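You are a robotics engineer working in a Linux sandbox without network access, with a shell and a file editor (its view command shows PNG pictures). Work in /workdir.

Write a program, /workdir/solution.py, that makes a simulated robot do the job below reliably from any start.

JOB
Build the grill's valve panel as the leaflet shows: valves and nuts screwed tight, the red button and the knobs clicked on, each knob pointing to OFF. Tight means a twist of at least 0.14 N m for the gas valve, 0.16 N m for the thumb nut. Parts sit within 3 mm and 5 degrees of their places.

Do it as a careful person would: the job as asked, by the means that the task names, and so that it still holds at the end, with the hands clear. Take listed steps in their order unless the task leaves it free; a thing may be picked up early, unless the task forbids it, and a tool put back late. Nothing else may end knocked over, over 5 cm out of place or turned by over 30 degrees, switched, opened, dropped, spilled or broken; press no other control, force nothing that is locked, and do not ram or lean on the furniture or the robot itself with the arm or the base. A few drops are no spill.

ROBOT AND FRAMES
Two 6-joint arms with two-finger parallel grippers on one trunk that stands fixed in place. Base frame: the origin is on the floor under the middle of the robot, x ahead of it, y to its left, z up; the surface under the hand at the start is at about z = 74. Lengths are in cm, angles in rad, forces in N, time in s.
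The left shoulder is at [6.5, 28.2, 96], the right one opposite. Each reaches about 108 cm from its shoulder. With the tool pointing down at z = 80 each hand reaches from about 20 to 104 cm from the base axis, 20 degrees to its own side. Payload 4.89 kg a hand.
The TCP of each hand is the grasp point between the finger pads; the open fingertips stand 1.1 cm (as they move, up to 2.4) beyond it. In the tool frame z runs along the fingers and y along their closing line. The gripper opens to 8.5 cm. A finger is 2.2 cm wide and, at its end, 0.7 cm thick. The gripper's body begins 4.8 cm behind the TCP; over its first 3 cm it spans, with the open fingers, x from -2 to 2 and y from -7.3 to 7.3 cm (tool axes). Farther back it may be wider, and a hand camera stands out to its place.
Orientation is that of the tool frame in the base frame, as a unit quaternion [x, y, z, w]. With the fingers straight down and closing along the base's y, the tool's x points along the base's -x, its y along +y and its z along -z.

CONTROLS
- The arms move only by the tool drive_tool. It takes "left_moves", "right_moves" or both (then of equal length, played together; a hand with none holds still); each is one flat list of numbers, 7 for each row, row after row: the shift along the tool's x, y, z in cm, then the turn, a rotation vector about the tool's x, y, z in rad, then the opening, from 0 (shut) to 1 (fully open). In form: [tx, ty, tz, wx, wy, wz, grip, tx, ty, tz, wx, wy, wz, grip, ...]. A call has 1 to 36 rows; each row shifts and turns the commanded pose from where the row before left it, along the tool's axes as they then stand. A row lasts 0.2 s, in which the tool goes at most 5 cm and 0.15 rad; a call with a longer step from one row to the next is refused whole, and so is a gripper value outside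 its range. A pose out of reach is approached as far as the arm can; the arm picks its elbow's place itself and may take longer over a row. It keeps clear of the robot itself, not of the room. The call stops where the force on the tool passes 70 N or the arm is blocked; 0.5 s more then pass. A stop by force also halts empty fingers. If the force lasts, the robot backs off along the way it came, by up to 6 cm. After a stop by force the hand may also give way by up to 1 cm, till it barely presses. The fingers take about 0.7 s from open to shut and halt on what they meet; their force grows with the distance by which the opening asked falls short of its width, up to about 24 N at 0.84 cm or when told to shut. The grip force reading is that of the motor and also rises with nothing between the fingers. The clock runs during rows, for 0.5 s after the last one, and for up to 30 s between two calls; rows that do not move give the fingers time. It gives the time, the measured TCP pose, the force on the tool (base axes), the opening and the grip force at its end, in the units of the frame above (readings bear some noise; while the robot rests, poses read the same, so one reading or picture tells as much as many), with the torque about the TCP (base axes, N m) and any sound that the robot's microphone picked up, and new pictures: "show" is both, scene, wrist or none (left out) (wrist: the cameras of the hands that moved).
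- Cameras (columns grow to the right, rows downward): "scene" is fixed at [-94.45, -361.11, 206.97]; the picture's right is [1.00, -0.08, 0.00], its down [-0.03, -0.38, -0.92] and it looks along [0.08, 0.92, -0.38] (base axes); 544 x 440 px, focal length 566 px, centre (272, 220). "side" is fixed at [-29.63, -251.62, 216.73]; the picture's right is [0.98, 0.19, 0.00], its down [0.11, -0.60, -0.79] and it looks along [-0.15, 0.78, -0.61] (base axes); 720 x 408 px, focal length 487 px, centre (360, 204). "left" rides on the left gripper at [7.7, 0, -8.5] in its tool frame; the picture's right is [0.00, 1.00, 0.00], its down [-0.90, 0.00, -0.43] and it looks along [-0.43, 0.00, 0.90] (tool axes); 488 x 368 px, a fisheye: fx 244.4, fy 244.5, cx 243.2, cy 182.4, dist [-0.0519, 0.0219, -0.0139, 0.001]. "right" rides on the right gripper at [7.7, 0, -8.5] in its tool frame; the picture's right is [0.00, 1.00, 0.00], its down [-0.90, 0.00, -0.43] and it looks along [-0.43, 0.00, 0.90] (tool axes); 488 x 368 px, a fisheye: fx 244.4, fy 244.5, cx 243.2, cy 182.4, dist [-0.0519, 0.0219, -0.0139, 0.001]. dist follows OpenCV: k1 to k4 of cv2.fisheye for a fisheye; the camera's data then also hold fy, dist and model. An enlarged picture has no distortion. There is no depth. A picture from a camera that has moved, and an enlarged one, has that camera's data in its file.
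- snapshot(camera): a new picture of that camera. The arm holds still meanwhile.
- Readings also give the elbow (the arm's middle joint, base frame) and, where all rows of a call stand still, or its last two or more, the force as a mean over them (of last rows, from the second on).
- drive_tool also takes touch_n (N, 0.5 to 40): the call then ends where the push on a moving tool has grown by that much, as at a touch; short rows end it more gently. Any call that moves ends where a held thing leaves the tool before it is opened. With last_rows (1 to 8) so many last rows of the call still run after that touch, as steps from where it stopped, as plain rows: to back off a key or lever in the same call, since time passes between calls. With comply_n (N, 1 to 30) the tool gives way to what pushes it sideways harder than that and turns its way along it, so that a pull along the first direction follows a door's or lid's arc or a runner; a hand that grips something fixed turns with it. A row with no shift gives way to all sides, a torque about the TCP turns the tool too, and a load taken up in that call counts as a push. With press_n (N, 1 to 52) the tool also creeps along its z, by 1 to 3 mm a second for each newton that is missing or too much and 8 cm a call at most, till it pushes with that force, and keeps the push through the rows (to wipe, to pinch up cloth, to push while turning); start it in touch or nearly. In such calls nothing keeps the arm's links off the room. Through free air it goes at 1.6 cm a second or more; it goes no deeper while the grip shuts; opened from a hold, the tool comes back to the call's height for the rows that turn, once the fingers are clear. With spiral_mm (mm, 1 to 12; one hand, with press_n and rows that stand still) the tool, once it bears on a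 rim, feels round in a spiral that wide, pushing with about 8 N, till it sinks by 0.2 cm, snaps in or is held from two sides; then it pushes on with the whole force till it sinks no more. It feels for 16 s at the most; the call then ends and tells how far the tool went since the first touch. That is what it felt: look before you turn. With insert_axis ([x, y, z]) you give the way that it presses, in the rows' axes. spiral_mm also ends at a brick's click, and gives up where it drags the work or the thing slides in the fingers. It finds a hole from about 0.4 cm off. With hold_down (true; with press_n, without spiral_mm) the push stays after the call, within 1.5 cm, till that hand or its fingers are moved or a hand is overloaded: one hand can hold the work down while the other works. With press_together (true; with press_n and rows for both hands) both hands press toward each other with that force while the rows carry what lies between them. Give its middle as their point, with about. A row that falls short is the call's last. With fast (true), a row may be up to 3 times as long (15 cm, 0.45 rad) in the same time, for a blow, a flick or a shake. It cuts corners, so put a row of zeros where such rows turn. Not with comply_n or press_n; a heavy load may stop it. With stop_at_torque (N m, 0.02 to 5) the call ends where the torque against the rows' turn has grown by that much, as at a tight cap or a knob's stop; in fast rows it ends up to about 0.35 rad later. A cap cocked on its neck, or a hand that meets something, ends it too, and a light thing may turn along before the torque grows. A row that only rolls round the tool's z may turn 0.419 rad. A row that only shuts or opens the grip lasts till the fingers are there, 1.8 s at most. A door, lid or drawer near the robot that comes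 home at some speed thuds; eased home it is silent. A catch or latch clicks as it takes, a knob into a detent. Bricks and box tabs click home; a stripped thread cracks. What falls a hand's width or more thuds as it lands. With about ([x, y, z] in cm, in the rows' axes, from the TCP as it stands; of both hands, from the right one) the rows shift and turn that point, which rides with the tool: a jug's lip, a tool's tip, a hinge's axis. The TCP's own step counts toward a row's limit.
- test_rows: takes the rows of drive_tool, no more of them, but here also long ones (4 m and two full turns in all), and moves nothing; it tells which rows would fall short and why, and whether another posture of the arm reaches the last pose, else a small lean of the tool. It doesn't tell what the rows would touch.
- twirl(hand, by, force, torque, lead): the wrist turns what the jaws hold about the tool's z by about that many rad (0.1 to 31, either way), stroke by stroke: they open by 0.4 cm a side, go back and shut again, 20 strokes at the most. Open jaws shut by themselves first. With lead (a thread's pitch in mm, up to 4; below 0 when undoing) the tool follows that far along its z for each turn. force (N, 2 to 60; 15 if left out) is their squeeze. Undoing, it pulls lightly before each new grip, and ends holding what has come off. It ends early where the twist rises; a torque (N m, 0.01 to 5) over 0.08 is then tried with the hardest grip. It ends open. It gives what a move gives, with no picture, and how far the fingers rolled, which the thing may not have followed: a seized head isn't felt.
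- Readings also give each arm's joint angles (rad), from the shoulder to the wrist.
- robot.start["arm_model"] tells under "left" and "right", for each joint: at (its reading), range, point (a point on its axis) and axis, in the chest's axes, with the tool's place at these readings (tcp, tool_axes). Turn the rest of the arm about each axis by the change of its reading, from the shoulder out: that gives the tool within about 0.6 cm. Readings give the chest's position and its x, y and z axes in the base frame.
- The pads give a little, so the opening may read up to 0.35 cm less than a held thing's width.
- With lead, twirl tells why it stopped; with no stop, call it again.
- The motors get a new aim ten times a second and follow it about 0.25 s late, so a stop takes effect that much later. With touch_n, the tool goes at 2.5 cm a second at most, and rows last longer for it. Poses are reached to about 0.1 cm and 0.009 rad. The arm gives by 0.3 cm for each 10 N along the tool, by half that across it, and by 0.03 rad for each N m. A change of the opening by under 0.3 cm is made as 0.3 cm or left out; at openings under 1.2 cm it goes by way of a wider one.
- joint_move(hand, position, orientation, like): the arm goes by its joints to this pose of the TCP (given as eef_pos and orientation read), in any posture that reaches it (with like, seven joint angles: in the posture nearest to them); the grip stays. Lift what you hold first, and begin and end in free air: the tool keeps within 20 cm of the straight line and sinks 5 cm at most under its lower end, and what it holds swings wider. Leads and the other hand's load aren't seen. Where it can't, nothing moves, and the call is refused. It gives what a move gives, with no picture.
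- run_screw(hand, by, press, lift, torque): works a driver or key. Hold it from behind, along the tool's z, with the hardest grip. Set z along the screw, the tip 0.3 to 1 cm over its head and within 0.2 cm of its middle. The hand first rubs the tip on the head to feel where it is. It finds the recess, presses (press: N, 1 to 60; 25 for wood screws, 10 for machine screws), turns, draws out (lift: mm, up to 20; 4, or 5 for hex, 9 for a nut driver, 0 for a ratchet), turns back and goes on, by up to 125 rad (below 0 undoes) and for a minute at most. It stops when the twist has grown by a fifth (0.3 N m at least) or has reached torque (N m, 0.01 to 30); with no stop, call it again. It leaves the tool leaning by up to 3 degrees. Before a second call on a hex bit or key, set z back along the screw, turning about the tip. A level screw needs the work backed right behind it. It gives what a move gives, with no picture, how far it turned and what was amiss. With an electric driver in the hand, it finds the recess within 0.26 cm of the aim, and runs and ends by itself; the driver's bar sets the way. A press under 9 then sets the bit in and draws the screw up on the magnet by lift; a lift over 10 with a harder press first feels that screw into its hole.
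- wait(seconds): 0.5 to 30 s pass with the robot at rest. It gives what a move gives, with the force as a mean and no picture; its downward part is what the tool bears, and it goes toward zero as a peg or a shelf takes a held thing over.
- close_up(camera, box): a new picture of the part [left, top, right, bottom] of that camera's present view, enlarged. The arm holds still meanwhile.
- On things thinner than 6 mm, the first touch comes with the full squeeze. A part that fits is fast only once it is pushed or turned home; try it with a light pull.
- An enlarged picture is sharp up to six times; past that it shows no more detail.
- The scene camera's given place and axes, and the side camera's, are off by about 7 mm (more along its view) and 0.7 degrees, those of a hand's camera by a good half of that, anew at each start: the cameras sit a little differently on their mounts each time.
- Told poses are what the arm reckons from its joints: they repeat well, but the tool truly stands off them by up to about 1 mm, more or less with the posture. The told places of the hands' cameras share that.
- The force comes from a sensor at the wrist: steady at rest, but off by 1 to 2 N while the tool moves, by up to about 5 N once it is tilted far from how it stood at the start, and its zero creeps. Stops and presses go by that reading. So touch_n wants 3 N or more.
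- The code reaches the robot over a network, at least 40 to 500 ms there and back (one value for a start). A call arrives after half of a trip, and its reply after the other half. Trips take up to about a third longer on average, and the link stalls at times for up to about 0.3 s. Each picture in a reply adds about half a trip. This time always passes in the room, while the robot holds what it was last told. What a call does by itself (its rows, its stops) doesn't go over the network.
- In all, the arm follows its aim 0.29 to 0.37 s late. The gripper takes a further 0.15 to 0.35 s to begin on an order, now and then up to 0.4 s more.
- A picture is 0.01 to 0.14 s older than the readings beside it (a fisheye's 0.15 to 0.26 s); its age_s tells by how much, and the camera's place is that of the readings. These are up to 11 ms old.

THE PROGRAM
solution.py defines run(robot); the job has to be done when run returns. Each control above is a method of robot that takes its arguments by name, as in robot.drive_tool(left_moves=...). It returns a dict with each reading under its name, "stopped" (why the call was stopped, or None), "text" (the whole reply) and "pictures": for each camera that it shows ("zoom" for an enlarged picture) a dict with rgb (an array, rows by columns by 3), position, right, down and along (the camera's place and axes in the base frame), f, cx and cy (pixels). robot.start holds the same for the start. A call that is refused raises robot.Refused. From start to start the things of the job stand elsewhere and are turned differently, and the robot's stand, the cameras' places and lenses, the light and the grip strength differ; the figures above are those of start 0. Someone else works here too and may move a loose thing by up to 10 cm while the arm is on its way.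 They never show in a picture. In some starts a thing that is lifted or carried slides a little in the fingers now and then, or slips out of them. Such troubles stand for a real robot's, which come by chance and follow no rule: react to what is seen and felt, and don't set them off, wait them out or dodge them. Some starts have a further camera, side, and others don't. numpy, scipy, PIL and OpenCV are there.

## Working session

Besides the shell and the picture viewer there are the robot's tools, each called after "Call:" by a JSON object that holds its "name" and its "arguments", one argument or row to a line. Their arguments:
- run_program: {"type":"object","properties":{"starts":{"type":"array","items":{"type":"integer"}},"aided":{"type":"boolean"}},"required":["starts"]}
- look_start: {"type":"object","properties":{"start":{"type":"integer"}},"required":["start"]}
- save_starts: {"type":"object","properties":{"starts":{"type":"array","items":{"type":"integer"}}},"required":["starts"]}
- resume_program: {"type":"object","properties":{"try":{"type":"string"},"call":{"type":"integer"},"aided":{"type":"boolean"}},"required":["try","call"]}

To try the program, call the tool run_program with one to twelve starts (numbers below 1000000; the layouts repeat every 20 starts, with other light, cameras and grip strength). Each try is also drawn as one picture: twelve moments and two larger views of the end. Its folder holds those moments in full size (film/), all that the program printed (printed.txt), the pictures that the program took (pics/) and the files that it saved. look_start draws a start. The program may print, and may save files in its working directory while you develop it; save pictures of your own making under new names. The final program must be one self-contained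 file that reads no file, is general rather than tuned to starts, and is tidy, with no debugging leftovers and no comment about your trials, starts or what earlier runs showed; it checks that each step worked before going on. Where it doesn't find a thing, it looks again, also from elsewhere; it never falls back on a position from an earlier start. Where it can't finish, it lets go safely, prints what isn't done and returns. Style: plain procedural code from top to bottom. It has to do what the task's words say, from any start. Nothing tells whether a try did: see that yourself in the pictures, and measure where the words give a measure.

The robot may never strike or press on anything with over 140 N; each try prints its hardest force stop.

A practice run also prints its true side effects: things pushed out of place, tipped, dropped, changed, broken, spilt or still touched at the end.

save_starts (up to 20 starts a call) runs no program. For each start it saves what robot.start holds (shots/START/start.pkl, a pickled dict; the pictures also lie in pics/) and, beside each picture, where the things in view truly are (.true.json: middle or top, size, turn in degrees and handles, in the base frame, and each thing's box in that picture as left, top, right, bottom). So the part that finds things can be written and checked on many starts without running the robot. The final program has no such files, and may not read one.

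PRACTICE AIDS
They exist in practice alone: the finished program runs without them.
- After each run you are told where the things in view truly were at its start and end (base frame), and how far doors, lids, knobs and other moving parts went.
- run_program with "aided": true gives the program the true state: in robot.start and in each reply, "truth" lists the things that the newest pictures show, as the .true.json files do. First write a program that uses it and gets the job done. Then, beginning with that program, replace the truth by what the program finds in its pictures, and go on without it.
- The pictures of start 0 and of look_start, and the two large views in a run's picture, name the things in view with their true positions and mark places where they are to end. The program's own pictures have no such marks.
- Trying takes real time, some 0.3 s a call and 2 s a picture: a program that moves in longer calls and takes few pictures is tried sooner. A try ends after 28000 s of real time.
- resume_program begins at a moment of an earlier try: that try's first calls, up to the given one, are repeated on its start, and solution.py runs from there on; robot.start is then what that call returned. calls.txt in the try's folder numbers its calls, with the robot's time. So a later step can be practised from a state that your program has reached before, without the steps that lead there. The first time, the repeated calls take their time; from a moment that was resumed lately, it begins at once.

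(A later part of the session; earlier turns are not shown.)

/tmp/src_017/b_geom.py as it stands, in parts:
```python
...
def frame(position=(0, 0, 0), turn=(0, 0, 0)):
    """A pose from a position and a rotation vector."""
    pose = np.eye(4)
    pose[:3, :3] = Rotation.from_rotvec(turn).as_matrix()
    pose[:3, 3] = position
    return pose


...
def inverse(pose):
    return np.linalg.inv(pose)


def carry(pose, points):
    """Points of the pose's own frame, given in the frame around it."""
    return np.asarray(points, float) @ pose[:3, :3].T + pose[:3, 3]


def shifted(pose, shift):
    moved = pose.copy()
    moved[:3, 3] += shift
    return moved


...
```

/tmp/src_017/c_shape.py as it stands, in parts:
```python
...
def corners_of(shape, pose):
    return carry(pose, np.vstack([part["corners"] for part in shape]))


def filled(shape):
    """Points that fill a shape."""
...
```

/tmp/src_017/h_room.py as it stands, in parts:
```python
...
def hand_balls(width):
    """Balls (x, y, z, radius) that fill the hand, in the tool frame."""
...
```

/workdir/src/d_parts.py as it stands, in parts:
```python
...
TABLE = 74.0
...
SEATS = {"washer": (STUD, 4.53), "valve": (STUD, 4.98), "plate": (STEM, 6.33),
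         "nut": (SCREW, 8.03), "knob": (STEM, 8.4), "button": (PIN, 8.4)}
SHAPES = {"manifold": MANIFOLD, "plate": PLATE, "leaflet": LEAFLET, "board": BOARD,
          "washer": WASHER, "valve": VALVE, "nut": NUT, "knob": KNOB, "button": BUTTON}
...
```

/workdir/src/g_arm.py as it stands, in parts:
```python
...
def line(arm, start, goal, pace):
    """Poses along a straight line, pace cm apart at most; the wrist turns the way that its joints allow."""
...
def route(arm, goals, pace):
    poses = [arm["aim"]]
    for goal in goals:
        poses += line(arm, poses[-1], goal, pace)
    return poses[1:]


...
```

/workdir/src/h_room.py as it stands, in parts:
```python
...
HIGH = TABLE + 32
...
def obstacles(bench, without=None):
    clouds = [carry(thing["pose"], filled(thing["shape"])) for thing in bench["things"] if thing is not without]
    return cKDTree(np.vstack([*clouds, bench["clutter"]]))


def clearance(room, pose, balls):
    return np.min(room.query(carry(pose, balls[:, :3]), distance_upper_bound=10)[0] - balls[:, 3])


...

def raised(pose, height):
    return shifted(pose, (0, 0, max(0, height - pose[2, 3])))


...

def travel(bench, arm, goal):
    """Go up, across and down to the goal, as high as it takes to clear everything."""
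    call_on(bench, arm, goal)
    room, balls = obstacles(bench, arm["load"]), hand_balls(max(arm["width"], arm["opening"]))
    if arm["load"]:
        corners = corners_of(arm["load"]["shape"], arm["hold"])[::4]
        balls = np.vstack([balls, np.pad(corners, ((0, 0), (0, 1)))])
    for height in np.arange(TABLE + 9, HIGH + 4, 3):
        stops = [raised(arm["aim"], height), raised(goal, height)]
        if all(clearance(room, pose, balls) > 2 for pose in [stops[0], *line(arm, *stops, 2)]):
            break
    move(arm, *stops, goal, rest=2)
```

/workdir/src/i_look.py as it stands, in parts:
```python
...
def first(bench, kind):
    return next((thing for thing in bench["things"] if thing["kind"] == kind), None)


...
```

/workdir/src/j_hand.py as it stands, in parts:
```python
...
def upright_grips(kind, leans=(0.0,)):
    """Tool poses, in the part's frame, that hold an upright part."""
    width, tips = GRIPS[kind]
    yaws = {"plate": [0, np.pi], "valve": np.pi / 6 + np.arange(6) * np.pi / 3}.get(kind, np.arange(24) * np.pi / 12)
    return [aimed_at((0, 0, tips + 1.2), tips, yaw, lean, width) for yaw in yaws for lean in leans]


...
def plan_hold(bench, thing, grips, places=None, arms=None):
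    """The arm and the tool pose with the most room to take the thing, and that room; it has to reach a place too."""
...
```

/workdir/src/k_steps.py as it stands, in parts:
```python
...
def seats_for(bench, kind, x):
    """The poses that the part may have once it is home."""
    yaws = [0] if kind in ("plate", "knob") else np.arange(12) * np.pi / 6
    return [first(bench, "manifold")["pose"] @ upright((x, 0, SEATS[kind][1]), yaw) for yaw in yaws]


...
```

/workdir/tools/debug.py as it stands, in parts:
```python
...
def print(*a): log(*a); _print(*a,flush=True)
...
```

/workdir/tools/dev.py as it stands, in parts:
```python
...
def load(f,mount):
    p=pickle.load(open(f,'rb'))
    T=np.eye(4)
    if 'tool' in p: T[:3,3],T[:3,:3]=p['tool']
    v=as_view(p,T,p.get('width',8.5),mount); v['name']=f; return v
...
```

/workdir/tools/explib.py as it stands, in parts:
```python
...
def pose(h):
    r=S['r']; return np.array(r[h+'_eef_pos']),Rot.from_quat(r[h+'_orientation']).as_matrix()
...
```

Call:
{"name": "run_program", "arguments": {
  "starts": [1,6,10,15,16,17,18,19,22,23,28]
}}

```text
start 1: the program ran to its end; ended at 1767 s after 535 calls; force stops 0; side effects: none; picture: runs/019_start1/film.png
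truly, at the start (base frame, cm): gas manifold middle [55.4, -1.7, 78.7], turned 98.0 degrees; sealing washer middle [51.5, 21.5, 76.2], turned -102.0 degrees; sealing washer middle [57.2, 20.3, 76.2], turned -102.0 degrees; sealing washer middle [62.9, 19.1, 76.2], turned -102.0 degrees; fascia plate middle [37.1, 13.0, 74.8], turned -93.0 degrees; gas valve middle [49.2, 39.6, 75.3], turned 32.0 degrees; gas valve middle [37.5, 34.7, 75.3], turned 11.0 degrees; gas valve middle [58.2, 40.1, 75.3], turned -16.0 degrees; thumb nut middle [35.9, -19.7, 74.7], turned 111.0 degrees; thumb nut middle [41.4, -27.5, 74.7], turned 60.0 degrees; control knob middle [64.4, -20.8, 75.2], turned 159.0 degrees; control knob middle [56.6, -31.1, 75.2], turned 87.0 degrees; control knob middle [75.4, -23.0, 75.2], turned -176.0 degrees; spark button middle [39.3, -14.0, 74.9], turned -40.0 degrees; leaflet middle [80.1, 10.5, 87.3], turned -89.0 degrees; peg board middle [57.2, 20.3, 75.3], turned -102.0 degrees
truly, at the end (base frame, cm): gas manifold middle [55.6, -1.6, 78.7], turned 93.0 degrees; fascia plate middle [55.6, -1.6, 81.2], turned 92.0 degrees; gas valve middle [55.4, 2.4, 81.4], turned 6.0 degrees; gas valve middle [55.7, -4.0, 81.4], turned -25.0 degrees; gas valve middle [56.0, -10.4, 81.4], turned 62.0 degrees; thumb nut middle [56.2, -15.2, 82.8], turned 81.0 degrees; thumb nut middle [55.0, 12.0, 82.8], turned 33.0 degrees; control knob middle [55.4, 2.4, 83.6], turned 92.0 degrees; control knob middle [56.0, -10.4, 83.6], turned 93.0 degrees; control knob middle [55.7, -4.0, 83.6], turned 93.0 degrees; spark button middle [55.2, 7.8, 83.3], turned 24.0 degrees; wire trivet middle [60.0, 64.3, 75.5], turned -90.0 degrees; blueberry dish middle [41.0, 64.8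, 76.6], turned -90.0 degrees; dough round middle [43.0, 87.9, 75.8], turned 25.0 degrees
Trying again: forced.
Trying again: forced.
Trying again: forced.
Trying again: forced.
Trying again: forced.
Trying again: forced.
The panel is built.

start 6: the program ran to its end; ended at 1467 s after 396 calls; force stops 0; side effects: none; picture: runs/019_start6/film.png
truly, at the start (base frame, cm): gas manifold middle [46.2, 4.4, 78.7], turned -100.0 degrees; sealing washer middle [35.7, 26.5, 76.2], turned -90.0 degrees; sealing washer middle [41.5, 26.5, 76.2], turned -90.0 degrees; sealing washer middle [47.3, 26.5, 76.2], turned -90.0 degrees; fascia plate middle [31.4, 6.5, 74.8], turned 99.0 degrees; gas valve middle [27.6, 32.5, 75.3], turned 21.0 degrees; gas valve middle [53.9, 28.0, 75.3], turned -115.0 degrees; gas valve middle [33.4, 42.9, 75.3], turned 37.0 degrees; thumb nut middle [33.0, -23.8, 74.7], turned -44.0 degrees; thumb nut middle [66.3, -22.2, 74.7], turned -107.0 degrees; control knob middle [25.1, -26.4, 75.2], turned 36.0 degrees; control knob middle [30.2, -17.8, 75.2], turned 161.0 degrees; control knob middle [39.1, -25.1, 75.2], turned 59.0 degrees; spark button middle [44.9, -14.5, 74.9], turned -134.0 degrees; leaflet middle [70.0, 5.1, 87.3], turned -83.0 degrees; peg board middle [41.5, 26.5, 75.3], turned -90.0 degrees
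truly, at the end (base frame, cm): gas manifold middle [46.0, 4.4, 78.7], turned -101.0 degrees; sealing washer middle [47.6, 13.1, 78.8], turned -40.0 degrees; sealing washer middle [46.4, 6.8, 78.8], turned -100.0 degrees; sealing washer middle [45.2, 0.6, 78.8], turned -71.0 degrees; fascia plate middle [46.0, 4.5, 81.2], turned -101.0 degrees; gas valve middle [45.2, 0.5, 81.4], turned -69.0 degrees; gas valve middle [46.4, 6.8, 81.4], turned 83.0 degrees; gas valve middle [47.6, 13.1, 81.4], turned 141.0 degrees; thumb nut middle [48.6, 17.8, 82.8], turned -83.0 degrees; thumb nut middle [43.4, -8.9, 82.8], turned -178.0 degrees; control knob middle [47.6, 13.1, 83.6], turned -101.0 degrees; control knob middle [45.2, 0.5, 83.6], turned -101.0 degrees; control knob middle [46.4, 6.8, 83.6], turned -100.0 degrees; spark button middle [44.2, -4.8, 83.3], turned -179.0 degrees; wire trivet middle [50.0, 64.3, 75.5], turned -90.0 degrees; blueberry dish middle [31.0, 64.8, 76.6], turned -90.0 degrees
Trying again: the knob is not where it should be.
The panel is built.

start 10: the program ran to its end; ended at 1496 s after 409 calls; force stops 0; side effects: none; picture: runs/019_start10/film.png
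truly, at the start (base frame, cm): gas manifold middle [41.8, -2.4, 78.7], turned -86.0 degrees; sealing washer middle [34.4, 22.2, 76.2], turned -102.0 degrees; sealing washer middle [40.1, 21.0, 76.2], turned -102.0 degrees; sealing washer middle [45.8, 19.7, 76.2], turned -102.0 degrees; fascia plate middle [29.7, -8.0, 74.8], turned -84.0 degrees; gas valve middle [60.0, 24.5, 75.3], turned -36.0 degrees; gas valve middle [26.9, 11.9, 75.3], turned -91.0 degrees; gas valve middle [25.5, 20.1, 75.3], turned -18.0 degrees; thumb nut middle [46.0, -37.4, 74.7], turned -72.0 degrees; thumb nut middle [64.1, -39.1, 74.7], turned 149.0 degrees; control knob middle [53.8, -22.6, 75.2], turned -96.0 degrees; control knob middle [58.5, -34.4, 75.2], turned -14.0 degrees; control knob middle [26.8, -27.7, 75.2], turned -30.0 degrees; spark button middle [34.1, -37.5, 74.9], turned 178.0 degrees; leaflet middle [69.2, -3.1, 87.3], turned -88.0 degrees; peg board middle [40.1, 21.0, 75.3], turned -102.0 degrees
truly, at the end (base frame, cm): gas manifold middle [41.4, -2.3, 78.7], turned -92.0 degrees; sealing washer middle [41.5, 0.1, 78.8], turned -104.0 degrees; sealing washer middle [41.7, 6.5, 78.8], turned -164.0 degrees; sealing washer middle [41.3, -6.3, 78.8], turned -135.0 degrees; fascia plate middle [41.4, -2.2, 81.2], turned -92.0 degrees; gas valve middle [41.7, 6.5, 81.4], turned 62.0 degrees; gas valve middle [41.3, -6.3, 81.4], turned 3.0 degrees; gas valve middle [41.5, 0.1, 81.4], turned -89.0 degrees; thumb nut middle [41.9, 11.3, 82.8], turned -103.0 degrees; thumb nut middle [41.0, -15.9, 82.8], turned 124.0 degrees; control knob middle [41.3, -6.3, 83.6], turned -92.0 degrees; control knob middle [41.7, 6.5, 83.6], turned -91.0 degrees; control knob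 middle [41.5, 0.1, 83.6], turned -91.0 degrees; spark button middle [41.1, -11.7, 83.3], turned -123.0 degrees; wire trivet middle [50.0, 54.3, 75.5], turned -90.0 degrees; blueberry dish middle [31.0, 54.8, 76.6], turned -90.0 degrees
Trying again: the washer is not where it should be.
The panel is built.

start 15: the program ran to its end; ended at 1763 s after 489 calls; force stops 0; side effects: none; picture: runs/019_start15/film.png
truly, at the start (base frame, cm): gas manifold middle [48.0, -10.0, 78.7], turned -90.0 degrees; sealing washer middle [43.8, 12.7, 76.2], turned -97.0 degrees; sealing washer middle [49.5, 12.1, 76.2], turned -97.0 degrees; sealing washer middle [55.3, 11.4, 76.2], turned -97.0 degrees; fascia plate middle [32.7, -19.0, 74.8], turned 96.0 degrees; gas valve middle [32.1, 2.5, 75.3], turned 31.0 degrees; gas valve middle [57.6, 27.9, 75.3], turned -109.0 degrees; gas valve middle [34.3, 13.9, 75.3], turned 86.0 degrees; thumb nut middle [56.8, -28.7, 74.7], turned -72.0 degrees; thumb nut middle [32.3, -39.8, 74.7], turned 88.0 degrees; control knob middle [51.1, -32.4, 75.2], turned 160.0 degrees; control knob middle [42.9, -42.1, 75.2], turned -25.0 degrees; control knob middle [60.9, -39.3, 75.2], turned -95.0 degrees; spark button middle [40.8, -32.5, 74.9], turned -119.0 degrees; peg board middle [49.5, 12.1, 75.3], turned -97.0 degrees; leaflet middle [73.9, -9.5, 87.3], turned -91.0 degrees
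truly, at the end (base frame, cm): gas manifold middle [47.6, -9.9, 78.7], turned -98.0 degrees; fascia plate middle [47.6, -10.0, 81.2], turned -98.0 degrees; gas valve middle [47.9, -7.6, 81.4], turned 24.0 degrees; gas valve middle [48.8, -1.2, 81.4], turned -124.0 degrees; gas valve middle [47.1, -13.9, 81.4], turned -3.0 degrees; thumb nut middle [45.7, -23.4, 82.8], turned -108.0 degrees; thumb nut middle [49.5, 3.5, 82.8], turned 45.0 degrees; control knob middle [47.1, -13.9, 83.6], turned -98.0 degrees; control knob middle [48.8, -1.2, 83.6], turned -97.0 degrees; control knob middle [47.9, -7.6, 83.6], turned -98.0 degrees; spark button middle [46.3, -19.3, 83.3], turned -97.0 degrees; wire trivet middle [55.0, 49.3, 75.5], turned -90.0 degrees; blueberry dish middle [36.0, 49.8, 76.6], turned -90.0 degrees; dough round middle [38.0, 72.9, 75.8], turned 25.0 degrees; leaflet middle [76.3, 78.5, 87.3], turned -90.0 degrees; dough round middle [38.0, 80.5, 75.8], turned 2.0 degrees
Trying again: the valve slipped out of the fingers.
Trying again: the valve slipped out of the fingers.
Trying again: the fingers did not get the nut.
The panel is built.

start 16: the program ran to its end; ended at 1403 s after 396 calls; force stops 0; side effects: none; picture: runs/019_start16/film.png
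truly, at the start (base frame, cm): gas manifold middle [60.6, -10.2, 78.7], turned -89.0 degrees; sealing washer middle [59.5, 12.8, 76.2], turned -82.0 degrees; sealing washer middle [65.3, 13.6, 76.2], turned -82.0 degrees; sealing washer middle [71.0, 14.4, 76.2], turned -82.0 degrees; fascia plate middle [49.6, -9.7, 74.8], turned -93.0 degrees; gas valve middle [46.0, 14.5, 75.3], turned -10.0 degrees; gas valve middle [70.5, 2.8, 75.3], turned -52.0 degrees; gas valve middle [60.2, 26.2, 75.3], turned -5.0 degrees; thumb nut middle [42.0, -6.8, 74.7], turned 164.0 degrees; thumb nut middle [63.2, -41.9, 74.7], turned -152.0 degrees; control knob middle [68.2, -31.1, 75.2], turned -12.0 degrees; control knob middle [57.9, -36.1, 75.2], turned 145.0 degrees; control knob middle [52.2, -44.3, 75.2], turned 102.0 degrees; spark button middle [53.5, -28.6, 74.9], turned -126.0 degrees; peg board middle [65.3, 13.6, 75.3], turned -82.0 degrees; leaflet middle [88.5, -4.8, 87.3], turned -99.0 degrees
truly, at the end (base frame, cm): gas manifold middle [60.5, -10.2, 78.7], turned -91.0 degrees; sealing washer middle [60.5, -7.8, 78.8], turned -83.0 degrees; sealing washer middle [60.4, -14.2, 78.8], turned -114.0 degrees; fascia plate middle [60.4, -10.2, 81.2], turned -91.0 degrees; gas valve middle [60.4, -14.2, 81.4], turned 1.0 degrees; gas valve middle [60.6, -1.4, 81.4], turned -29.0 degrees; thumb nut middle [60.7, 3.4, 82.8], turned 135.0 degrees; thumb nut middle [60.2, -23.8, 82.8], turned -173.0 degrees; control knob middle [60.6, -1.4, 83.6], turned -90.0 degrees; control knob middle [60.4, -14.2, 83.6], turned -92.0 degrees; control knob middle [60.5, -7.8, 83.6], turned -91.0 degrees; spark button middle [60.3, -19.6, 83.3], turned -67.0 degrees; blueberry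 dish middle [51.0, 49.8, 76.6], turned -90.0 degrees; dough round middle [53.0, 72.9, 75.8], turned 25.0 degrees; dough round middle [45.6, 72.9, 75.8], turned -44.0 degrees; wire trivet middle [70.0, 49.3, 75.5], turned -90.0 degrees
Trying again: the fingers did not get the valve.
The panel is built.

start 17: the program ran to its end; ended at 1403 s after 401 calls; force stops 0; side effects: none; picture: runs/019_start17/film.png
truly, at the start (base frame, cm): gas manifold middle [54.5, 2.2, 78.7], turned 87.0 degrees; sealing washer middle [45.8, 22.5, 76.2], turned -93.0 degrees; sealing washer middle [51.6, 22.2, 76.2], turned -93.0 degrees; sealing washer middle [57.4, 21.9, 76.2], turned -93.0 degrees; fascia plate middle [41.2, 0.3, 74.8], turned -98.0 degrees; gas valve middle [47.8, 32.0, 75.3], turned -154.0 degrees; gas valve middle [34.2, 20.1, 75.3], turned -143.0 degrees; gas valve middle [58.8, 29.8, 75.3], turned 51.0 degrees; thumb nut middle [44.1, -20.9, 74.7], turned 112.0 degrees; thumb nut middle [33.9, -28.8, 74.7], turned 2.0 degrees; control knob middle [55.1, -19.1, 75.2], turned 129.0 degrees; control knob middle [45.0, -27.6, 75.2], turned 34.0 degrees; control knob middle [65.8, -28.1, 75.2], turned -151.0 degrees; spark button middle [64.7, -22.7, 74.9], turned 173.0 degrees; leaflet middle [76.6, 4.6, 87.3], turned -85.0 degrees; peg board middle [51.6, 22.2, 75.3], turned -93.0 degrees
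truly, at the end (base frame, cm): gas manifold middle [54.7, 2.5, 78.7], turned 82.0 degrees; sealing washer middle [53.6, -6.3, 78.8], turned -69.0 degrees; sealing washer middle [55.2, 6.5, 78.8], turned -70.0 degrees; sealing washer middle [54.4, 0.1, 78.8], turned -101.0 degrees; fascia plate middle [54.7, 2.5, 81.2], turned 82.0 degrees; gas valve middle [54.4, 0.1, 81.4], turned -95.0 degrees; gas valve middle [55.3, 6.5, 81.4], turned 117.0 degrees; gas valve middle [53.5, -6.2, 81.4], turned 57.0 degrees; thumb nut middle [52.9, -11.0, 82.8], turned 75.0 degrees; thumb nut middle [56.6, 16.0, 82.8], turned -29.0 degrees; control knob middle [55.3, 6.5, 83.6], turned 83.0 degrees; control knob middle [53.5, -6.2, 83.6], turned 83.0 degrees; control knob middle [54.4, 0.1, 83.6], turned 83.0 degrees; spark button middle [56.0, 11.8, 83.3], turned -135.0 degrees; wire trivet middle [60.0, 59.3, 75.5], turned -90.0 degrees; blueberry dish middle [41.0, 59.8, 76.6], turned -90.0 degrees
Trying again: the washer is not where it should be.
Trying again: the valve is not where it should be.
The panel is built.

start 18: the program ran to its end; ended at 1374 s after 365 calls; force stops 0; side effects: none; picture: runs/019_start18/film.png
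truly, at the start (base frame, cm): gas manifold middle [53.1, -8.7, 78.7], turned -92.0 degrees; sealing washer middle [34.3, 11.5, 76.2], turned -95.0 degrees; sealing washer middle [40.1, 11.0, 76.2], turned -95.0 degrees; sealing washer middle [45.9, 10.5, 76.2], turned -95.0 degrees; fascia plate middle [40.2, -11.0, 74.8], turned -82.0 degrees; gas valve middle [45.5, 32.5, 75.3], turned 3.0 degrees; gas valve middle [64.8, 24.9, 75.3], turned -140.0 degrees; gas valve middle [49.2, 18.3, 75.3], turned 84.0 degrees; thumb nut middle [41.4, -30.0, 74.7], turned -162.0 degrees; thumb nut middle [62.0, -13.1, 74.7], turned 132.0 degrees; control knob middle [58.8, -34.6, 75.2], turned -139.0 degrees; control knob middle [46.4, -41.5, 75.2], turned -77.0 degrees; control knob middle [38.3, -36.4, 75.2], turned 57.0 degrees; spark button middle [51.7, -46.1, 74.9], turned -150.0 degrees; leaflet middle [78.7, -2.0, 87.3], turned -99.0 degrees; peg board middle [40.1, 11.0, 75.3], turned -95.0 degrees
truly, at the end (base frame, cm): gas manifold middle [52.9, -8.6, 78.7], turned -95.0 degrees; sealing washer middle [53.0, -6.2, 78.8], turned -159.0 degrees; sealing washer middle [53.5, 0.2, 78.8], turned -40.0 degrees; sealing washer middle [52.6, -12.6, 78.8], turned -129.0 degrees; fascia plate middle [52.8, -8.5, 81.2], turned -95.0 degrees; gas valve middle [52.6, -12.5, 81.4], turned -2.0 degrees; gas valve middle [53.6, 0.2, 81.4], turned -63.0 degrees; gas valve middle [53.1, -6.2, 81.4], turned 28.0 degrees; thumb nut middle [54.0, 5.0, 82.8], turned 163.0 degrees; thumb nut middle [51.8, -22.1, 82.8], turned 70.0 degrees; control knob middle [53.1, -6.2, 83.6], turned -94.0 degrees; control knob middle [52.6, -12.5, 83.6], turned -95.0 degrees; control knob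 middle [53.6, 0.2, 83.6], turned -94.0 degrees; spark button middle [52.1, -17.9, 83.3], turned 176.0 degrees; wire trivet middle [60.0, 49.3, 75.5], turned -90.0 degrees; blueberry dish middle [41.0, 49.8, 76.6], turned -90.0 degrees
The panel is built.

start 19: the program ran to its end; ended at 1524 s after 423 calls; force stops 0; side effects: none; picture: runs/019_start19/film.png
truly, at the start (base frame, cm): gas manifold middle [58.7, -9.7, 78.7], turned -83.0 degrees; sealing washer middle [50.1, 10.8, 76.2], turned -74.0 degrees; sealing washer middle [55.7, 12.4, 76.2], turned -74.0 degrees; sealing washer middle [61.3, 13.9, 76.2], turned -74.0 degrees; fascia plate middle [44.3, -11.7, 74.8], turned -93.0 degrees; gas valve middle [40.1, 12.6, 75.3], turned 69.0 degrees; gas valve middle [36.7, 2.3, 75.3], turned -113.0 degrees; gas valve middle [51.5, 22.8, 75.3], turned -88.0 degrees; thumb nut middle [43.0, -37.8, 74.7], turned -26.0 degrees; thumb nut middle [72.3, -33.9, 74.7], turned 148.0 degrees; control knob middle [38.7, -32.2, 75.2], turned 64.0 degrees; control knob middle [48.8, -39.9, 75.2], turned 150.0 degrees; control knob middle [66.5, -32.1, 75.2], turned 98.0 degrees; spark button middle [68.6, -15.7, 74.9], turned 61.0 degrees; peg board middle [55.7, 12.4, 75.3], turned -74.0 degrees; leaflet middle [81.8, -6.3, 87.3], turned -92.0 degrees
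truly, at the end (base frame, cm): gas manifold middle [58.3, -9.6, 78.7], turned -89.0 degrees; sealing washer middle [58.4, -13.6, 78.8], turned -104.0 degrees; sealing washer middle [58.2, -7.3, 78.8], turned -74.0 degrees; sealing washer middle [58.1, -0.8, 78.8], turned -73.0 degrees; fascia plate middle [58.3, -9.7, 81.2], turned -89.0 degrees; gas valve middle [58.1, -0.8, 81.4], turned -26.0 degrees; gas valve middle [58.2, -7.2, 81.4], turned 94.0 degrees; gas valve middle [58.4, -13.6, 81.4], turned -177.0 degrees; thumb nut middle [58.0, 4.0, 82.8], turned -51.0 degrees; thumb nut middle [58.5, -23.2, 82.8], turned 115.0 degrees; control knob middle [58.1, -0.8, 83.6], turned -90.0 degrees; control knob middle [58.2, -7.2, 83.6], turned -89.0 degrees; control knob middle [58.4, -13.6, 83.6], turned -89.0 degrees; spark button middle [58.4, -19.0, 83.3], turned -25.0 degrees; blueberry dish middle [46.0, 49.8, 76.6], turned -90.0 degrees; wire trivet middle [65.0, 49.3, 75.5], turned -90.0 degrees
Trying again: the knob slipped out of the fingers.
The panel is built.

start 22: the program ran to its end; ended at 1350 s after 374 calls; force stops 0; side effects: none; picture: runs/019_start22/film.png
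truly, at the start (base frame, cm): gas manifold middle [51.7, -2.2, 78.7], turned -97.0 degrees; sealing washer middle [40.6, 26.0, 76.2], turned -89.0 degrees; sealing washer middle [46.4, 26.2, 76.2], turned -89.0 degrees; sealing washer middle [52.2, 26.3, 76.2], turned -89.0 degrees; fascia plate middle [32.1, 1.2, 74.8], turned -87.0 degrees; gas valve middle [30.8, 25.2, 75.3], turned -41.0 degrees; gas valve middle [45.7, 33.8, 75.3], turned -13.0 degrees; gas valve middle [53.0, 36.8, 75.3], turned -144.0 degrees; thumb nut middle [60.4, -23.3, 74.7], turned 111.0 degrees; thumb nut middle [37.3, -32.5, 74.7], turned -82.0 degrees; control knob middle [39.8, -27.0, 75.2], turned -121.0 degrees; control knob middle [51.1, -23.3, 75.2], turned -151.0 degrees; control knob middle [40.6, -14.5, 75.2], turned 180.0 degrees; spark button middle [45.9, -29.0, 74.9], turned 128.0 degrees; peg board middle [46.4, 26.2, 75.3], turned -89.0 degrees; leaflet middle [70.5, 2.3, 87.3], turned -92.0 degrees
truly, at the end (base frame, cm): gas manifold middle [51.4, -2.2, 78.7], turned -105.0 degrees; sealing washer middle [53.7, 6.3, 78.8], turned -43.0 degrees; sealing washer middle [52.0, 0.2, 78.8], turned -103.0 degrees; sealing washer middle [50.4, -6.1, 78.8], turned -74.0 degrees; fascia plate middle [51.4, -2.1, 81.2], turned -105.0 degrees; gas valve middle [50.4, -6.0, 81.4], turned 49.0 degrees; gas valve middle [52.0, 0.2, 81.4], turned 140.0 degrees; gas valve middle [53.7, 6.3, 81.4], turned 80.0 degrees; thumb nut middle [47.8, -15.3, 82.8], turned 73.0 degrees; thumb nut middle [55.0, 11.0, 82.8], turned -129.0 degrees; control knob middle [52.0, 0.2, 83.6], turned -106.0 degrees; control knob middle [50.4, -6.0, 83.6], turned -106.0 degrees; control knob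 middle [53.7, 6.3, 83.6], turned -105.0 degrees; spark button middle [48.9, -11.2, 83.3], turned 172.0 degrees; wire trivet middle [55.0, 59.3, 75.5], turned -90.0 degrees; blueberry dish middle [36.0, 59.8, 76.6], turned -90.0 degrees
The panel is built.

start 23: the program ran to its end; ended at 1334 s after 369 calls; force stops 0; side effects: none; picture: runs/019_start23/film.png
truly, at the start (base frame, cm): gas manifold middle [45.0, 9.1, 78.7], turned -98.0 degrees; sealing washer middle [42.4, 31.5, 76.2], turned -83.0 degrees; sealing washer middle [48.2, 32.3, 76.2], turned -83.0 degrees; sealing washer middle [53.9, 33.0, 76.2], turned -83.0 degrees; fascia plate middle [31.2, 15.2, 74.8], turned 85.0 degrees; gas valve middle [62.3, 46.3, 75.3], turned -8.0 degrees; gas valve middle [41.6, 41.5, 75.3], turned 111.0 degrees; gas valve middle [56.3, 24.3, 75.3], turned 175.0 degrees; thumb nut middle [43.2, -16.2, 74.7], turned 113.0 degrees; thumb nut middle [54.9, -21.7, 74.7], turned -17.0 degrees; control knob middle [33.1, -20.0, 75.2], turned 163.0 degrees; control knob middle [46.7, -22.2, 75.2], turned 5.0 degrees; control knob middle [47.2, -10.3, 75.2], turned -106.0 degrees; spark button middle [57.5, 4.5, 74.9], turned -13.0 degrees; peg board middle [48.2, 32.3, 75.3], turned -83.0 degrees; leaflet middle [75.9, 6.1, 87.3], turned -107.0 degrees
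truly, at the end (base frame, cm): gas manifold middle [44.8, 9.2, 78.7], turned -100.0 degrees; sealing washer middle [45.2, 11.6, 78.8], turned -93.0 degrees; sealing washer middle [46.4, 17.8, 78.8], turned -33.0 degrees; sealing washer middle [44.1, 5.2, 78.8], turned -63.0 degrees; fascia plate middle [44.8, 9.2, 81.2], turned -101.0 degrees; gas valve middle [45.3, 11.6, 81.4], turned -38.0 degrees; gas valve middle [46.4, 17.9, 81.4], turned 172.0 degrees; gas valve middle [44.1, 5.3, 81.4], turned -69.0 degrees; thumb nut middle [47.3, 22.6, 82.8], turned 67.0 degrees; thumb nut middle [42.4, -4.1, 82.8], turned -55.0 degrees; control knob middle [45.3, 11.6, 83.6], turned -101.0 degrees; control knob middle [46.4, 17.9, 83.6], turned -99.0 degrees; control knob middle [44.1, 5.3, 83.6], turned -100.0 degrees; spark button middle [43.1, 0.0, 83.3], turned 37.0 degrees; wire trivet middle [55.0, 69.3, 75.5], turned -90.0 degrees; blueberry dish middle [36.0, 69.8, 76.6], turned -90.0 degrees
The panel is built.

start 28: the program ran to its end; ended at 1349 s after 357 calls; force stops 0; side effects: none; picture: runs/019_start28/film.png
truly, at the start (base frame, cm): gas manifold middle [56.7, 0.1, 78.7], turned 100.0 degrees; sealing washer middle [51.5, 25.2, 76.2], turned -87.0 degrees; sealing washer middle [57.3, 25.6, 76.2], turned -87.0 degrees; sealing washer middle [63.1, 25.9, 76.2], turned -87.0 degrees; fascia plate middle [40.3, -0.1, 74.8], turned -90.0 degrees; gas valve middle [38.6, 25.5, 75.3], turned 65.0 degrees; gas valve middle [57.3, 33.5, 75.3], turned -59.0 degrees; gas valve middle [55.1, 40.4, 75.3], turned 9.0 degrees; thumb nut middle [43.6, -34.1, 74.7], turned 160.0 degrees; thumb nut middle [60.4, -19.4, 74.7],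 turned 92.0 degrees; control knob middle [71.3, -32.8, 75.2], turned 164.0 degrees; control knob middle [48.3, -23.2, 75.2], turned 45.0 degrees; control knob middle [64.4, -24.8, 75.2], turned 27.0 degrees; spark button middle [68.9, 6.0, 74.9], turned 133.0 degrees; peg board middle [57.3, 25.6, 75.3], turned -87.0 degrees; wire trivet middle [65.0, 59.3, 75.5], turned -90.0 degrees
truly, at the end (base frame, cm): gas manifold middle [56.8, 0.2, 78.7], turned 98.0 degrees; sealing washer middle [56.2, 4.2, 78.8], turned -109.0 degrees; sealing washer middle [57.0, -2.1, 78.8], turned -78.0 degrees; sealing washer middle [57.9, -8.5, 78.8], turned -139.0 degrees; fascia plate middle [56.7, 0.2, 81.2], turned 98.0 degrees; gas valve middle [56.2, 4.2, 81.4], turned 12.0 degrees; gas valve middle [57.1, -2.2, 81.4], turned 40.0 degrees; gas valve middle [57.9, -8.5, 81.4], turned -79.0 degrees; thumb nut middle [58.6, -13.3, 82.8], turned 144.0 degrees; thumb nut middle [54.9, 13.7, 82.8], turned -16.0 degrees; control knob middle [56.2, 4.2, 83.6], turned 98.0 degrees; control knob middle [57.9, -8.5, 83.6], turned 98.0 degrees; control knob middle [57.1, -2.2, 83.6], turned 98.0 degrees; spark button middle [55.5, 9.5, 83.3], turned 82.0 degrees; blueberry dish middle [46.0, 59.8, 76.6], turned -90.0 degrees; wire trivet middle [65.0, 59.3, 75.5], turned -90.0 degrees
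The panel is built.
```

```bash
cd /workdir && python3 tools/stats.py 019 && grep -h ">> colour" runs/019_start1/log.txt && grep -h ">> manifold" runs/019_*/log.txt | awk '{print $3}' | sort | uniq -c; for s in 15 19; do grep -B4 -A1 "Trying" runs/019_start$s/log.txt | cut -c1-230; done
```

```text
washer 34 gap [-0.09  0.05  0.47] xy max 0.12 z [-0.08 -0.01  0.39] tilt max 3.2 
valve 33 gap [-0.07  0.55  0.62] xy max 0.04 z [-0.12 -0.04  0.05] tilt max 0.2 
plate 11 gap [-0.06  0.02  0.04] xy max 0.11 z [-0.09 -0.02  0.  ] tilt max 0.7 yaw max 0.3
nut 22 gap [0.03 0.55 0.69] xy max 0.17 z [-0.16  0.04  0.11] tilt max 1.2 
knob 33 gap [-0.04  0.09  0.28] xy max 0.07 z [-0.04  0.04  0.13] tilt max 0.4 yaw max 1.4
button 11 gap [-0.05  0.07  0.51] xy max 0.07 z [-0.05  0.02  0.15] tilt max 0.2 
stud [0.62 0.72 0.8 ]; screw [0.69 0.69 0.72]; pin [0.63 0.64 0.73]; stem [0.71 0.73 0.79]; washer [0.29 0.69 0.78]; nut [0.75 0.77 0.81]; button [0.78 0.82 0.85]; 
start18 valve [ 0.08 -0.01 -0.03] t107; start19 valve [0.   0.07 0.  ] t107; start28 valve [-0.01 -0.06 -0.02] t123; start6 valve [ 0.07 -0.02 -0.  ] t107; start6 valve [-0.03  0.03 -0.07] t107
>> colour washer -8.8 0.3444699
>> colour washer -2.4 0.0
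>> colour valve -8.8 0.75507414
>> colour valve -2.4 0.07857919
>> colour plate 0 0.90202755
>> colour nut -13.6 0.9114216
>> colour nut 13.6 0.05624165
>> colour knob -8.8 0.84514123
>> colour knob -2.4 0.0
>> colour button 9.4 0.96498156
      7 False
    147 True
   #106 t 243.1 l [34.45 13.66 76.83] y86.6 t32.9 F [0.8 0.4 1.3] T [-0.24  0.05  0.03] w 4.35
   #107 t 245.0 l [34.46 13.59 76.83] y86.6 t32.9 F [0.9 1.3 1.2] T [-0.25  0.06  0.03] w 2.96
   #108 t 246.7 l [34.45 13.62 79.82] y86.6 t32.7 F [ 1.   0.3 -0.7] T [-0.16  0.06  0.01] w 2.96
   #109 t 248.7 l [34.5  14.13 83.  ] y74.2 t27.6 F [0.9 0.4 0.3] T [-0.17  0.04  0.03] w 0.0 stopped in row 5 (left hand): the held thing left the tool; the commanded pose is now the measured one
Trying again: the valve slipped out of the fingers.
   #110 t 250.6 l [34.5  14.13 83.  ] y74.2 t27.7 F [1.1 0.2 0.5] T [-0.15  0.05  0.03] w 1.08
--
   #246 t 782.0 r [30.92 12.15 77.  ] y28.6 t0.2 F [-0.3  0.8  0.5] T [-0.09 -0.05  0.01] w 4.01
   #247 t 784.0 r [30.92 12.14 76.99] y28.6 t0.4 F [-0.3  0.4  0.5] T [-0.05 -0.03  0.01] w 2.56
   #248 t 785.7 r [30.93 12.13 80.01] y28.6 t0.3 F [ 0.   1.2 -0.8] T [-0.16 -0.01 -0.01] w 2.56
   #249 t 787.8 r [36.04  4.71 88.96] y27.4 t0.3 F [-0.1  1.3  0. ] T [-0.2  -0.02  0.  ] w 0.0 stopped in row 6 (right hand): the held thing left the tool; the commanded pose is now the measured one
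Trying again: the valve slipped out of the fingers.
   #250 t 789.1 l [-19.1   85.17 105.98] y100.4 t0.3 F [0.1 0.1 0.2] T [-0.03  0.03  0.  ] w 4.08
--
   #360 t 1330.5 r [ 56.66 -28.67  79.56] y-0.1 t0.2 F [ 0.   0.7 -0.1] T [-0.06 -0.01  0.01] w 3.76
   #361 t 1331.6 r [ 56.67 -28.56  79.59] y-0.1 t0.2 F [0.  0.7 0.3] T [-0.08 -0.02 -0.02] w 3.76
   #362 t 1333.9 r [ 56.72 -28.55  76.54] y-0.1 t0.1 F [ 0.2  0.4 -0.2] T [-0.06  0.01 -0.01] w 3.76
   #363 t 1336.0 r [ 56.72 -28.55  76.54] y-0.1 t0.2 F [ 0.4  0.1 -0.2] T [-0.01  0.04 -0.01] w 0.0
Trying again: the fingers did not get the nut.
   #364 t 1337.3 l [ 53.12  58.99 106.02] y-0.2 t0.3 F [-0.5 -0.4 -0.6] T [ 0.02 -0.06  0.01] w 4.64
   #357 t 1380.3 r [ 66.62 -32.09  77.07] y-7.3 t0.1 F [ 0.2 -0.6  0.5] T [0.09 0.04 0.02] w 4.44
   #358 t 1382.3 r [ 66.61 -32.09  77.06] y-7.3 t0.1 F [ 0.1 -0.6  1. ] T [0.11 0.02 0.01] w 2.9
   #359 t 1384.0 r [ 66.63 -32.09  80.03] y-7.3 t0.1 F [ 0.  -0.9 -0.2] T [ 0.16  0.   -0.02] w 2.9
   #360 t 1386.9 r [ 63.92 -26.61  88.96] y43.1 t0.2 F [ 0.2 -1.2  0.4] T [ 0.2   0.03 -0.01] w 0.0 heard: thud stopped in row 10 (right hand): the held thing left the tool; the commanded pose is now the measured one
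Trying again: the knob slipped out of the fingers.
   #361 t 1388.1 l [ 53.08  59.04 106.03] y0.3 t0.2 F [ 0.7 -0.8 -0.5] T [ 0.12  0.08 -0.02] w 5.08
```

```bash
cd /workdir && for s in 6 10 17; do echo "--- $s"; grep -B3 "Trying" runs/019_start$s/log.txt | cut -c1-200; done; for s in 15 19 10; do echo "--- $s"; grep -E "^   (valve|knob|washer) |Trying|== mount (washer -8.8|knob -8.8)" runs/019_start$s/log.txt | cut -c1-120 | grep -v "^   knob" | head -40; done;  grep -E "^   knob |Trying" runs/019_start19/log.txt
```

```text
--- 6
   #286 t 1210.4 l [ 24.96 -26.37  83.63] y6.7 t0.1 F [0.  0.6 0.3] T [-0.05  0.02  0.02] w 6.03
   fit knob p084 0.17 [ 25.05 -26.36  73.99] y22.3 t0.0 moved [ 0.04 -0.01  0.01] [0.  0.  0.8]
   fit knob p084 0.18 [ 25.08 -26.35  73.98] y66.4 t0.0 moved [ 0.03  0.01 -0.01] [0.  0.  2.9]
Trying again: the knob is not where it should be.
--- 10
   #60 t 137.3 l [41.14  6.51 85.24] y-56.1 t0.3 F [0.3 0.3 0.8] T [-0.04  0.04 -0.01] w 3.33
   fit washer p027 0.47 [41.12  6.32 79.03] y-56.7 t1.3 moved [-0.08  0.09  0.04] [-0.8 -0.6  0. ]
>> seat washer [0.08 0.04 0.39] y30.1 t0.3
Trying again: the washer is not where it should be.
--- 17
== mount washer -8.8 23:16:36
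   #45 t 104.2 l [51.88 22.31 84.68] y15.3 t0.2 F [ 0.1 -0.1  0.6] T [0.   0.01 0.01] w 5.32
   fit washer p025 0.29 [51.76 22.37 75.98] y0.2 t0.0 moved [-0.11  0.1  -0.02] [ 0.  0. -0.]
Trying again: the washer is not where it should be.
--
== mount valve -8.8 23:18:04
   #120 t 243.8 l [58.23 29.76 83.29] y49.5 t32.7 F [-1.1  0.5 -2.6] T [ 0.09 -0.25 -0.11] w 5.99
   fit valve p049 0.12 [59.87 31.65 75.18] y-130.6 t90.0 moved [-0.06 -0.05  0.02] [-0.   0.  -0.2]
Trying again: the valve is not where it should be.
--- 15
   washer [49.6  12.07 75.87] y0.2 t0.0 0.72 0.86
   washer [43.86 12.34 75.93] y-0.1 t0.0 0.66 0.81
   washer [55.79 11.56 75.98] y0.4 t0.0 0.63 0.85
   valve [34.63 16.27 75.09] y-93.9 t90.0 0.77 0.84
   valve [56.91 25.7  75.18] y67.6 t90.0 0.80 0.70
   valve [34.43  3.76 75.15] y-146.4 t90.0 0.73 0.49
   washer [55.49 11.2  75.96] y-0.1 t0.0 0.75 0.86
   washer [49.31 12.11 76.02] y-0.1 t0.0 0.71 0.87
   washer [43.61 12.71 76.03] y0.1 t0.0 0.71 0.87
   valve [34.38 16.08 75.12] y-91.1 t90.0 0.69 0.81
   valve [56.91 25.43 75.3 ] y77.1 t90.0 0.70 0.70
   valve [34.28  3.55 75.4 ] y-150.7 t90.0 0.80 0.60
== mount washer -8.8 23:15:49
Trying again: the valve slipped out of the fingers.
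   valve [56.78 25.53 75.2 ] y72.1 t90.0 0.73 0.80
   valve [34.33  3.67 75.33] y-148.0 t90.0 0.78 0.63
   valve [28.85 14.13 75.28] y-57.8 t90.0 0.73 0.60
Trying again: the valve slipped out of the fingers.
   valve [35.33 10.16 75.37] y13.4 t90.0 0.81 0.86
Trying again: the fingers did not get the nut.
== mount knob -8.8 23:27:33
--- 19
   washer [61.25 13.92 75.93] y0.2 t0.0 0.76 0.91
   washer [50.16 10.72 75.86] y-0.1 t0.0 0.76 0.86
   washer [55.89 12.23 75.93] y0.5 t0.0 0.69 0.91
   valve [40.93 14.77 75.19] y-109.5 t90.0 0.79 0.88
   valve [35.86 -0.08 75.04] y65.6 t90.0 0.76 0.85
   valve [51.51 20.34 75.13] y84.2 t90.0 0.75 0.76
   washer [60.94 13.97 75.94] y-0.1 t0.0 0.75 0.92
   washer [55.53 12.25 75.93] y-0.4 t0.0 0.74 0.91
   washer [49.94 10.68 75.87] y0.2 t0.0 0.75 0.88
   valve [40.61 14.77 75.28] y-109.5 t90.0 0.75 0.89
   valve [35.57  0.05 75.25] y65.7 t90.0 0.76 0.87
   valve [51.25 20.47 75.28] y84.6 t90.0 0.73 0.76
== mount washer -8.8 23:15:59
== mount knob -8.8 23:25:52
Trying again: the knob slipped out of the fingers.
--- 10
   washer [40.   20.7  76.06] y-0.4 t0.0 0.66 0.82
   washer [34.35 22.84 75.91] y0.3 t0.0 0.65 0.81
   washer [45.83 19.73 75.91] y0.3 t0.0 0.61 0.73
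   valve [61.92 23.19 74.83] y142.5 t90.0 0.70 0.82
   valve [26.86  9.63 75.27] y83.4 t90.0 0.67 0.75
   valve [27.9  19.67 74.85] y162.3 t90.0 0.74 0.62
   washer [40.   20.86 75.87] y0.1 t0.0 0.76 0.93
   washer [34.38 22.16 75.87] y0.2 t0.0 0.74 0.91
   washer [45.64 19.52 75.94] y-0.1 t0.0 0.71 0.92
   valve [26.77  9.37 75.33] y90.2 t90.0 0.81 0.86
   valve [61.83 22.98 75.2 ] y142.1 t90.0 0.74 0.91
   valve [27.77 19.35 75.21] y162.2 t90.0 0.76 0.74
== mount washer -8.8 23:15:43
Trying again: the washer is not where it should be.
   washer [34.42 22.24 75.85] y0.0 t0.0 0.70 0.91
   washer [45.74 19.57 75.91] y-0.0 t0.0 0.69 0.92
   valve [61.79 23.   75.23] y142.5 t90.0 0.78 0.93
   valve [27.73 19.3  75.23] y161.2 t90.0 0.79 0.80
   valve [26.77  9.38 75.33] y91.2 t90.0 0.79 0.58
== mount washer -8.8 23:16:50
== mount knob -8.8 23:25:20
   knob [ 38.99 -32.21  73.69] y19.4 t0.0 0.76 0.77
   knob [ 66.77 -32.1   73.73] y8.5 t0.0 0.74 0.73
   knob [ 49.13 -40.01  73.7 ] y-1.9 t0.0 0.70 0.74
   knob [ 38.7  -32.27  73.95] y34.4 t0.0 0.82 0.79
   knob [ 48.81 -40.02  73.95] y-1.8 t0.0 0.72 0.80
   knob [ 66.51 -32.14  73.98] y23.9 t0.0 0.74 0.77
Trying again: the knob slipped out of the fingers.
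   knob [ 59.38 -42.74  73.97] y-16.2 t0.0 0.75 0.80
```

```bash
cd /workdir && cp -r src /tmp/src_019 && python3 - <<'E'
h='src/h_room.py'
s=open(h).read(); a=s.index('def travel')
s=s[:a]+'''def clear_height(room, pose, balls, gap):
    """The height from which upward the hand is clear of everything, and that gap over the table."""
    floor = TABLE + gap - np.min(balls[:, :3] @ pose[2, :3] - balls[:, 3])
    for height in np.arange(floor, HIGH, 1.5)[::-1]:
        if clearance(room, at_height(pose, height), balls) < 2:
            return height + 1.5
    return floor


def travel(bench, arm, goal):
    """Go to the goal over whatever is in the way; a load is carried low, so that it cannot fall far."""
    call_on(bench, arm, goal)
    room, balls = obstacles(bench, arm["load"]), hand_balls(max(arm["width"], arm["opening"]))
    poses = [arm["aim"], *line(arm, arm["aim"], goal, 3)]
    heights = np.array([pose[2, 3] for pose in poses])
    if arm["load"]:
        corners = corners_of(arm["load"]["shape"], arm["hold"])
        balls = np.vstack([balls, np.pad(carry(arm["hold"], filled(arm["load"]["shape"])[::7]), ((0, 0), (0, 1)))])
        heights[1:-1] = TABLE
    heights = np.maximum(heights, [clear_height(room, pose, balls, 3 if arm["load"] else 6.5) for pose in poses])
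    apart = np.abs(np.arange(len(poses)) - np.arange(len(poses))[:, None])
    heights = np.max(heights - 2.5 * np.maximum(apart - 1, 0), 1)
    move(arm, *[at_height(pose, height) for pose, height in zip(poses, heights)], goal, rest=2)


'''
s=s.replace('''        corners = corners_of(arm["load"]["shape"], arm["hold"])
''','')
s=s.replace('''def raised(pose, height):
    return shifted(pose, (0, 0, max(0, height - pose[2, 3])))
''','''def at_height(pose, height):
    return shifted(pose, (0, 0, height - pose[2, 3]))


def raised(pose, height):
    return at_height(pose, max(height, pose[2, 3]))
''')
open(h,'w').write(s)
E
cat > /tmp/t.py <<'E'
exec(open('/workdir/tools/dev.py').read())
bench=pickle.load(open(glob.glob('/workdir/runs/019_start19/state_09_*.pkl')[0],'rb'))
arm=bench['arms'][1]; t=first(bench,'knob')
_,tool,g=plan_hold(bench,t,upright_grips('knob'),seats_for(bench,'knob',-8.8),[arm])
arm['load']=t; arm['hold']=inverse(tool)@t['pose']; arm['aim']=shifted(tool,(0,0,3)); arm['width']=2.9; arm['opening']=0
call_on=lambda *a:None
def move(arm,*g,**k):
    for p in route(arm,g,4): print(p[:3,3].round(1),end=' ')
t0=time.time(); travel(bench,arm,seats_for(bench,'knob',-8.8)[0]@inverse(arm['hold'])@frame((-1.2,0,-3.4))); print(time.time()-t0, first(bench,'manifold')['pose'][:3,3])
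print([len(filled(SHAPES[k])) for k in SEATS])
E
python3 /tmp/t.py; python3 -c "
import json,glob;print(json.load(open(glob.glob('/workdir/shots/0/pics/*left*.true.json')[0]))[:2])" | cut -c1-900
```

```text
[ 38.7 -32.3  80.1] [ 39.9 -30.3  80.1] [ 41.1 -28.4  80.1] [ 42.4 -26.4  80.1] [ 43.6 -24.5  80.1] [ 44.8 -22.5  80.1] [ 46.  -20.6  80.1] [ 47.2 -18.6  80.1] [ 48.5 -16.7  81.6] [ 49.7 -14.7  83.6] [ 50.9 -12.8  86.1] [ 52.1 -10.8  87.6] [53.3 -8.9 87.6] [54.6 -6.9 89.1] [55.8 -5.  89.1] [57.  -3.  89.1] [57.7 -2.  89.1] [57.7 -2.  88.9] 0.24762463569641113 [58.382 -9.713 74.036]
[212, 880, 4380, 357, 638, 144]Traceback (most recent call last):
  File "<string>", line 2, in <module>
    import json,glob;print(json.load(open(glob.glob('/workdir/shots/0/pics/*left*.true.json')[0]))[:2])
                           ~~~~~~~~~~~~~~~~~~~~~~~~~~~~~~~~~~~~~~~~~~~~~~~~~~~~~~~~~~~~~~~~~~~~~~~^^^^
KeyError: slice(None, 2, None)
```

```bash
cd /workdir && sed -i 's/line(arm, arm\["aim"\], goal, 3)/line(arm, arm["aim"], goal, 4)/' src/h_room.py && python3 -c "
import json,glob;d=json.load(open(glob.glob('/workdir/shots/0/pics/*left*.true.json')[0]));print({k:(v[:2] if isinstance(v,list) else v) for k,v in d.items()})" | cut -c1-1200
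```

```text
{'time_s': 0.0, 'things': [{'name': 'gas manifold', 'centre': [52.8, -5.6, 78.7], 'size': [29.0, 10.4, 9.3], 'yaw': 99.0, 'tilt': 0, 'foot_top_z': [74.0, 83.3], 'box': [3, 68, 124, 160]}, {'name': 'sealing washer', 'centre': [48.2, 15.2, 76.2], 'size': [2.3, 2.2, 0.4], 'yaw': -82.0, 'tilt': 0, 'foot_top_z': [76.0, 76.4], 'box': [138, 69, 155, 86]}]}
```

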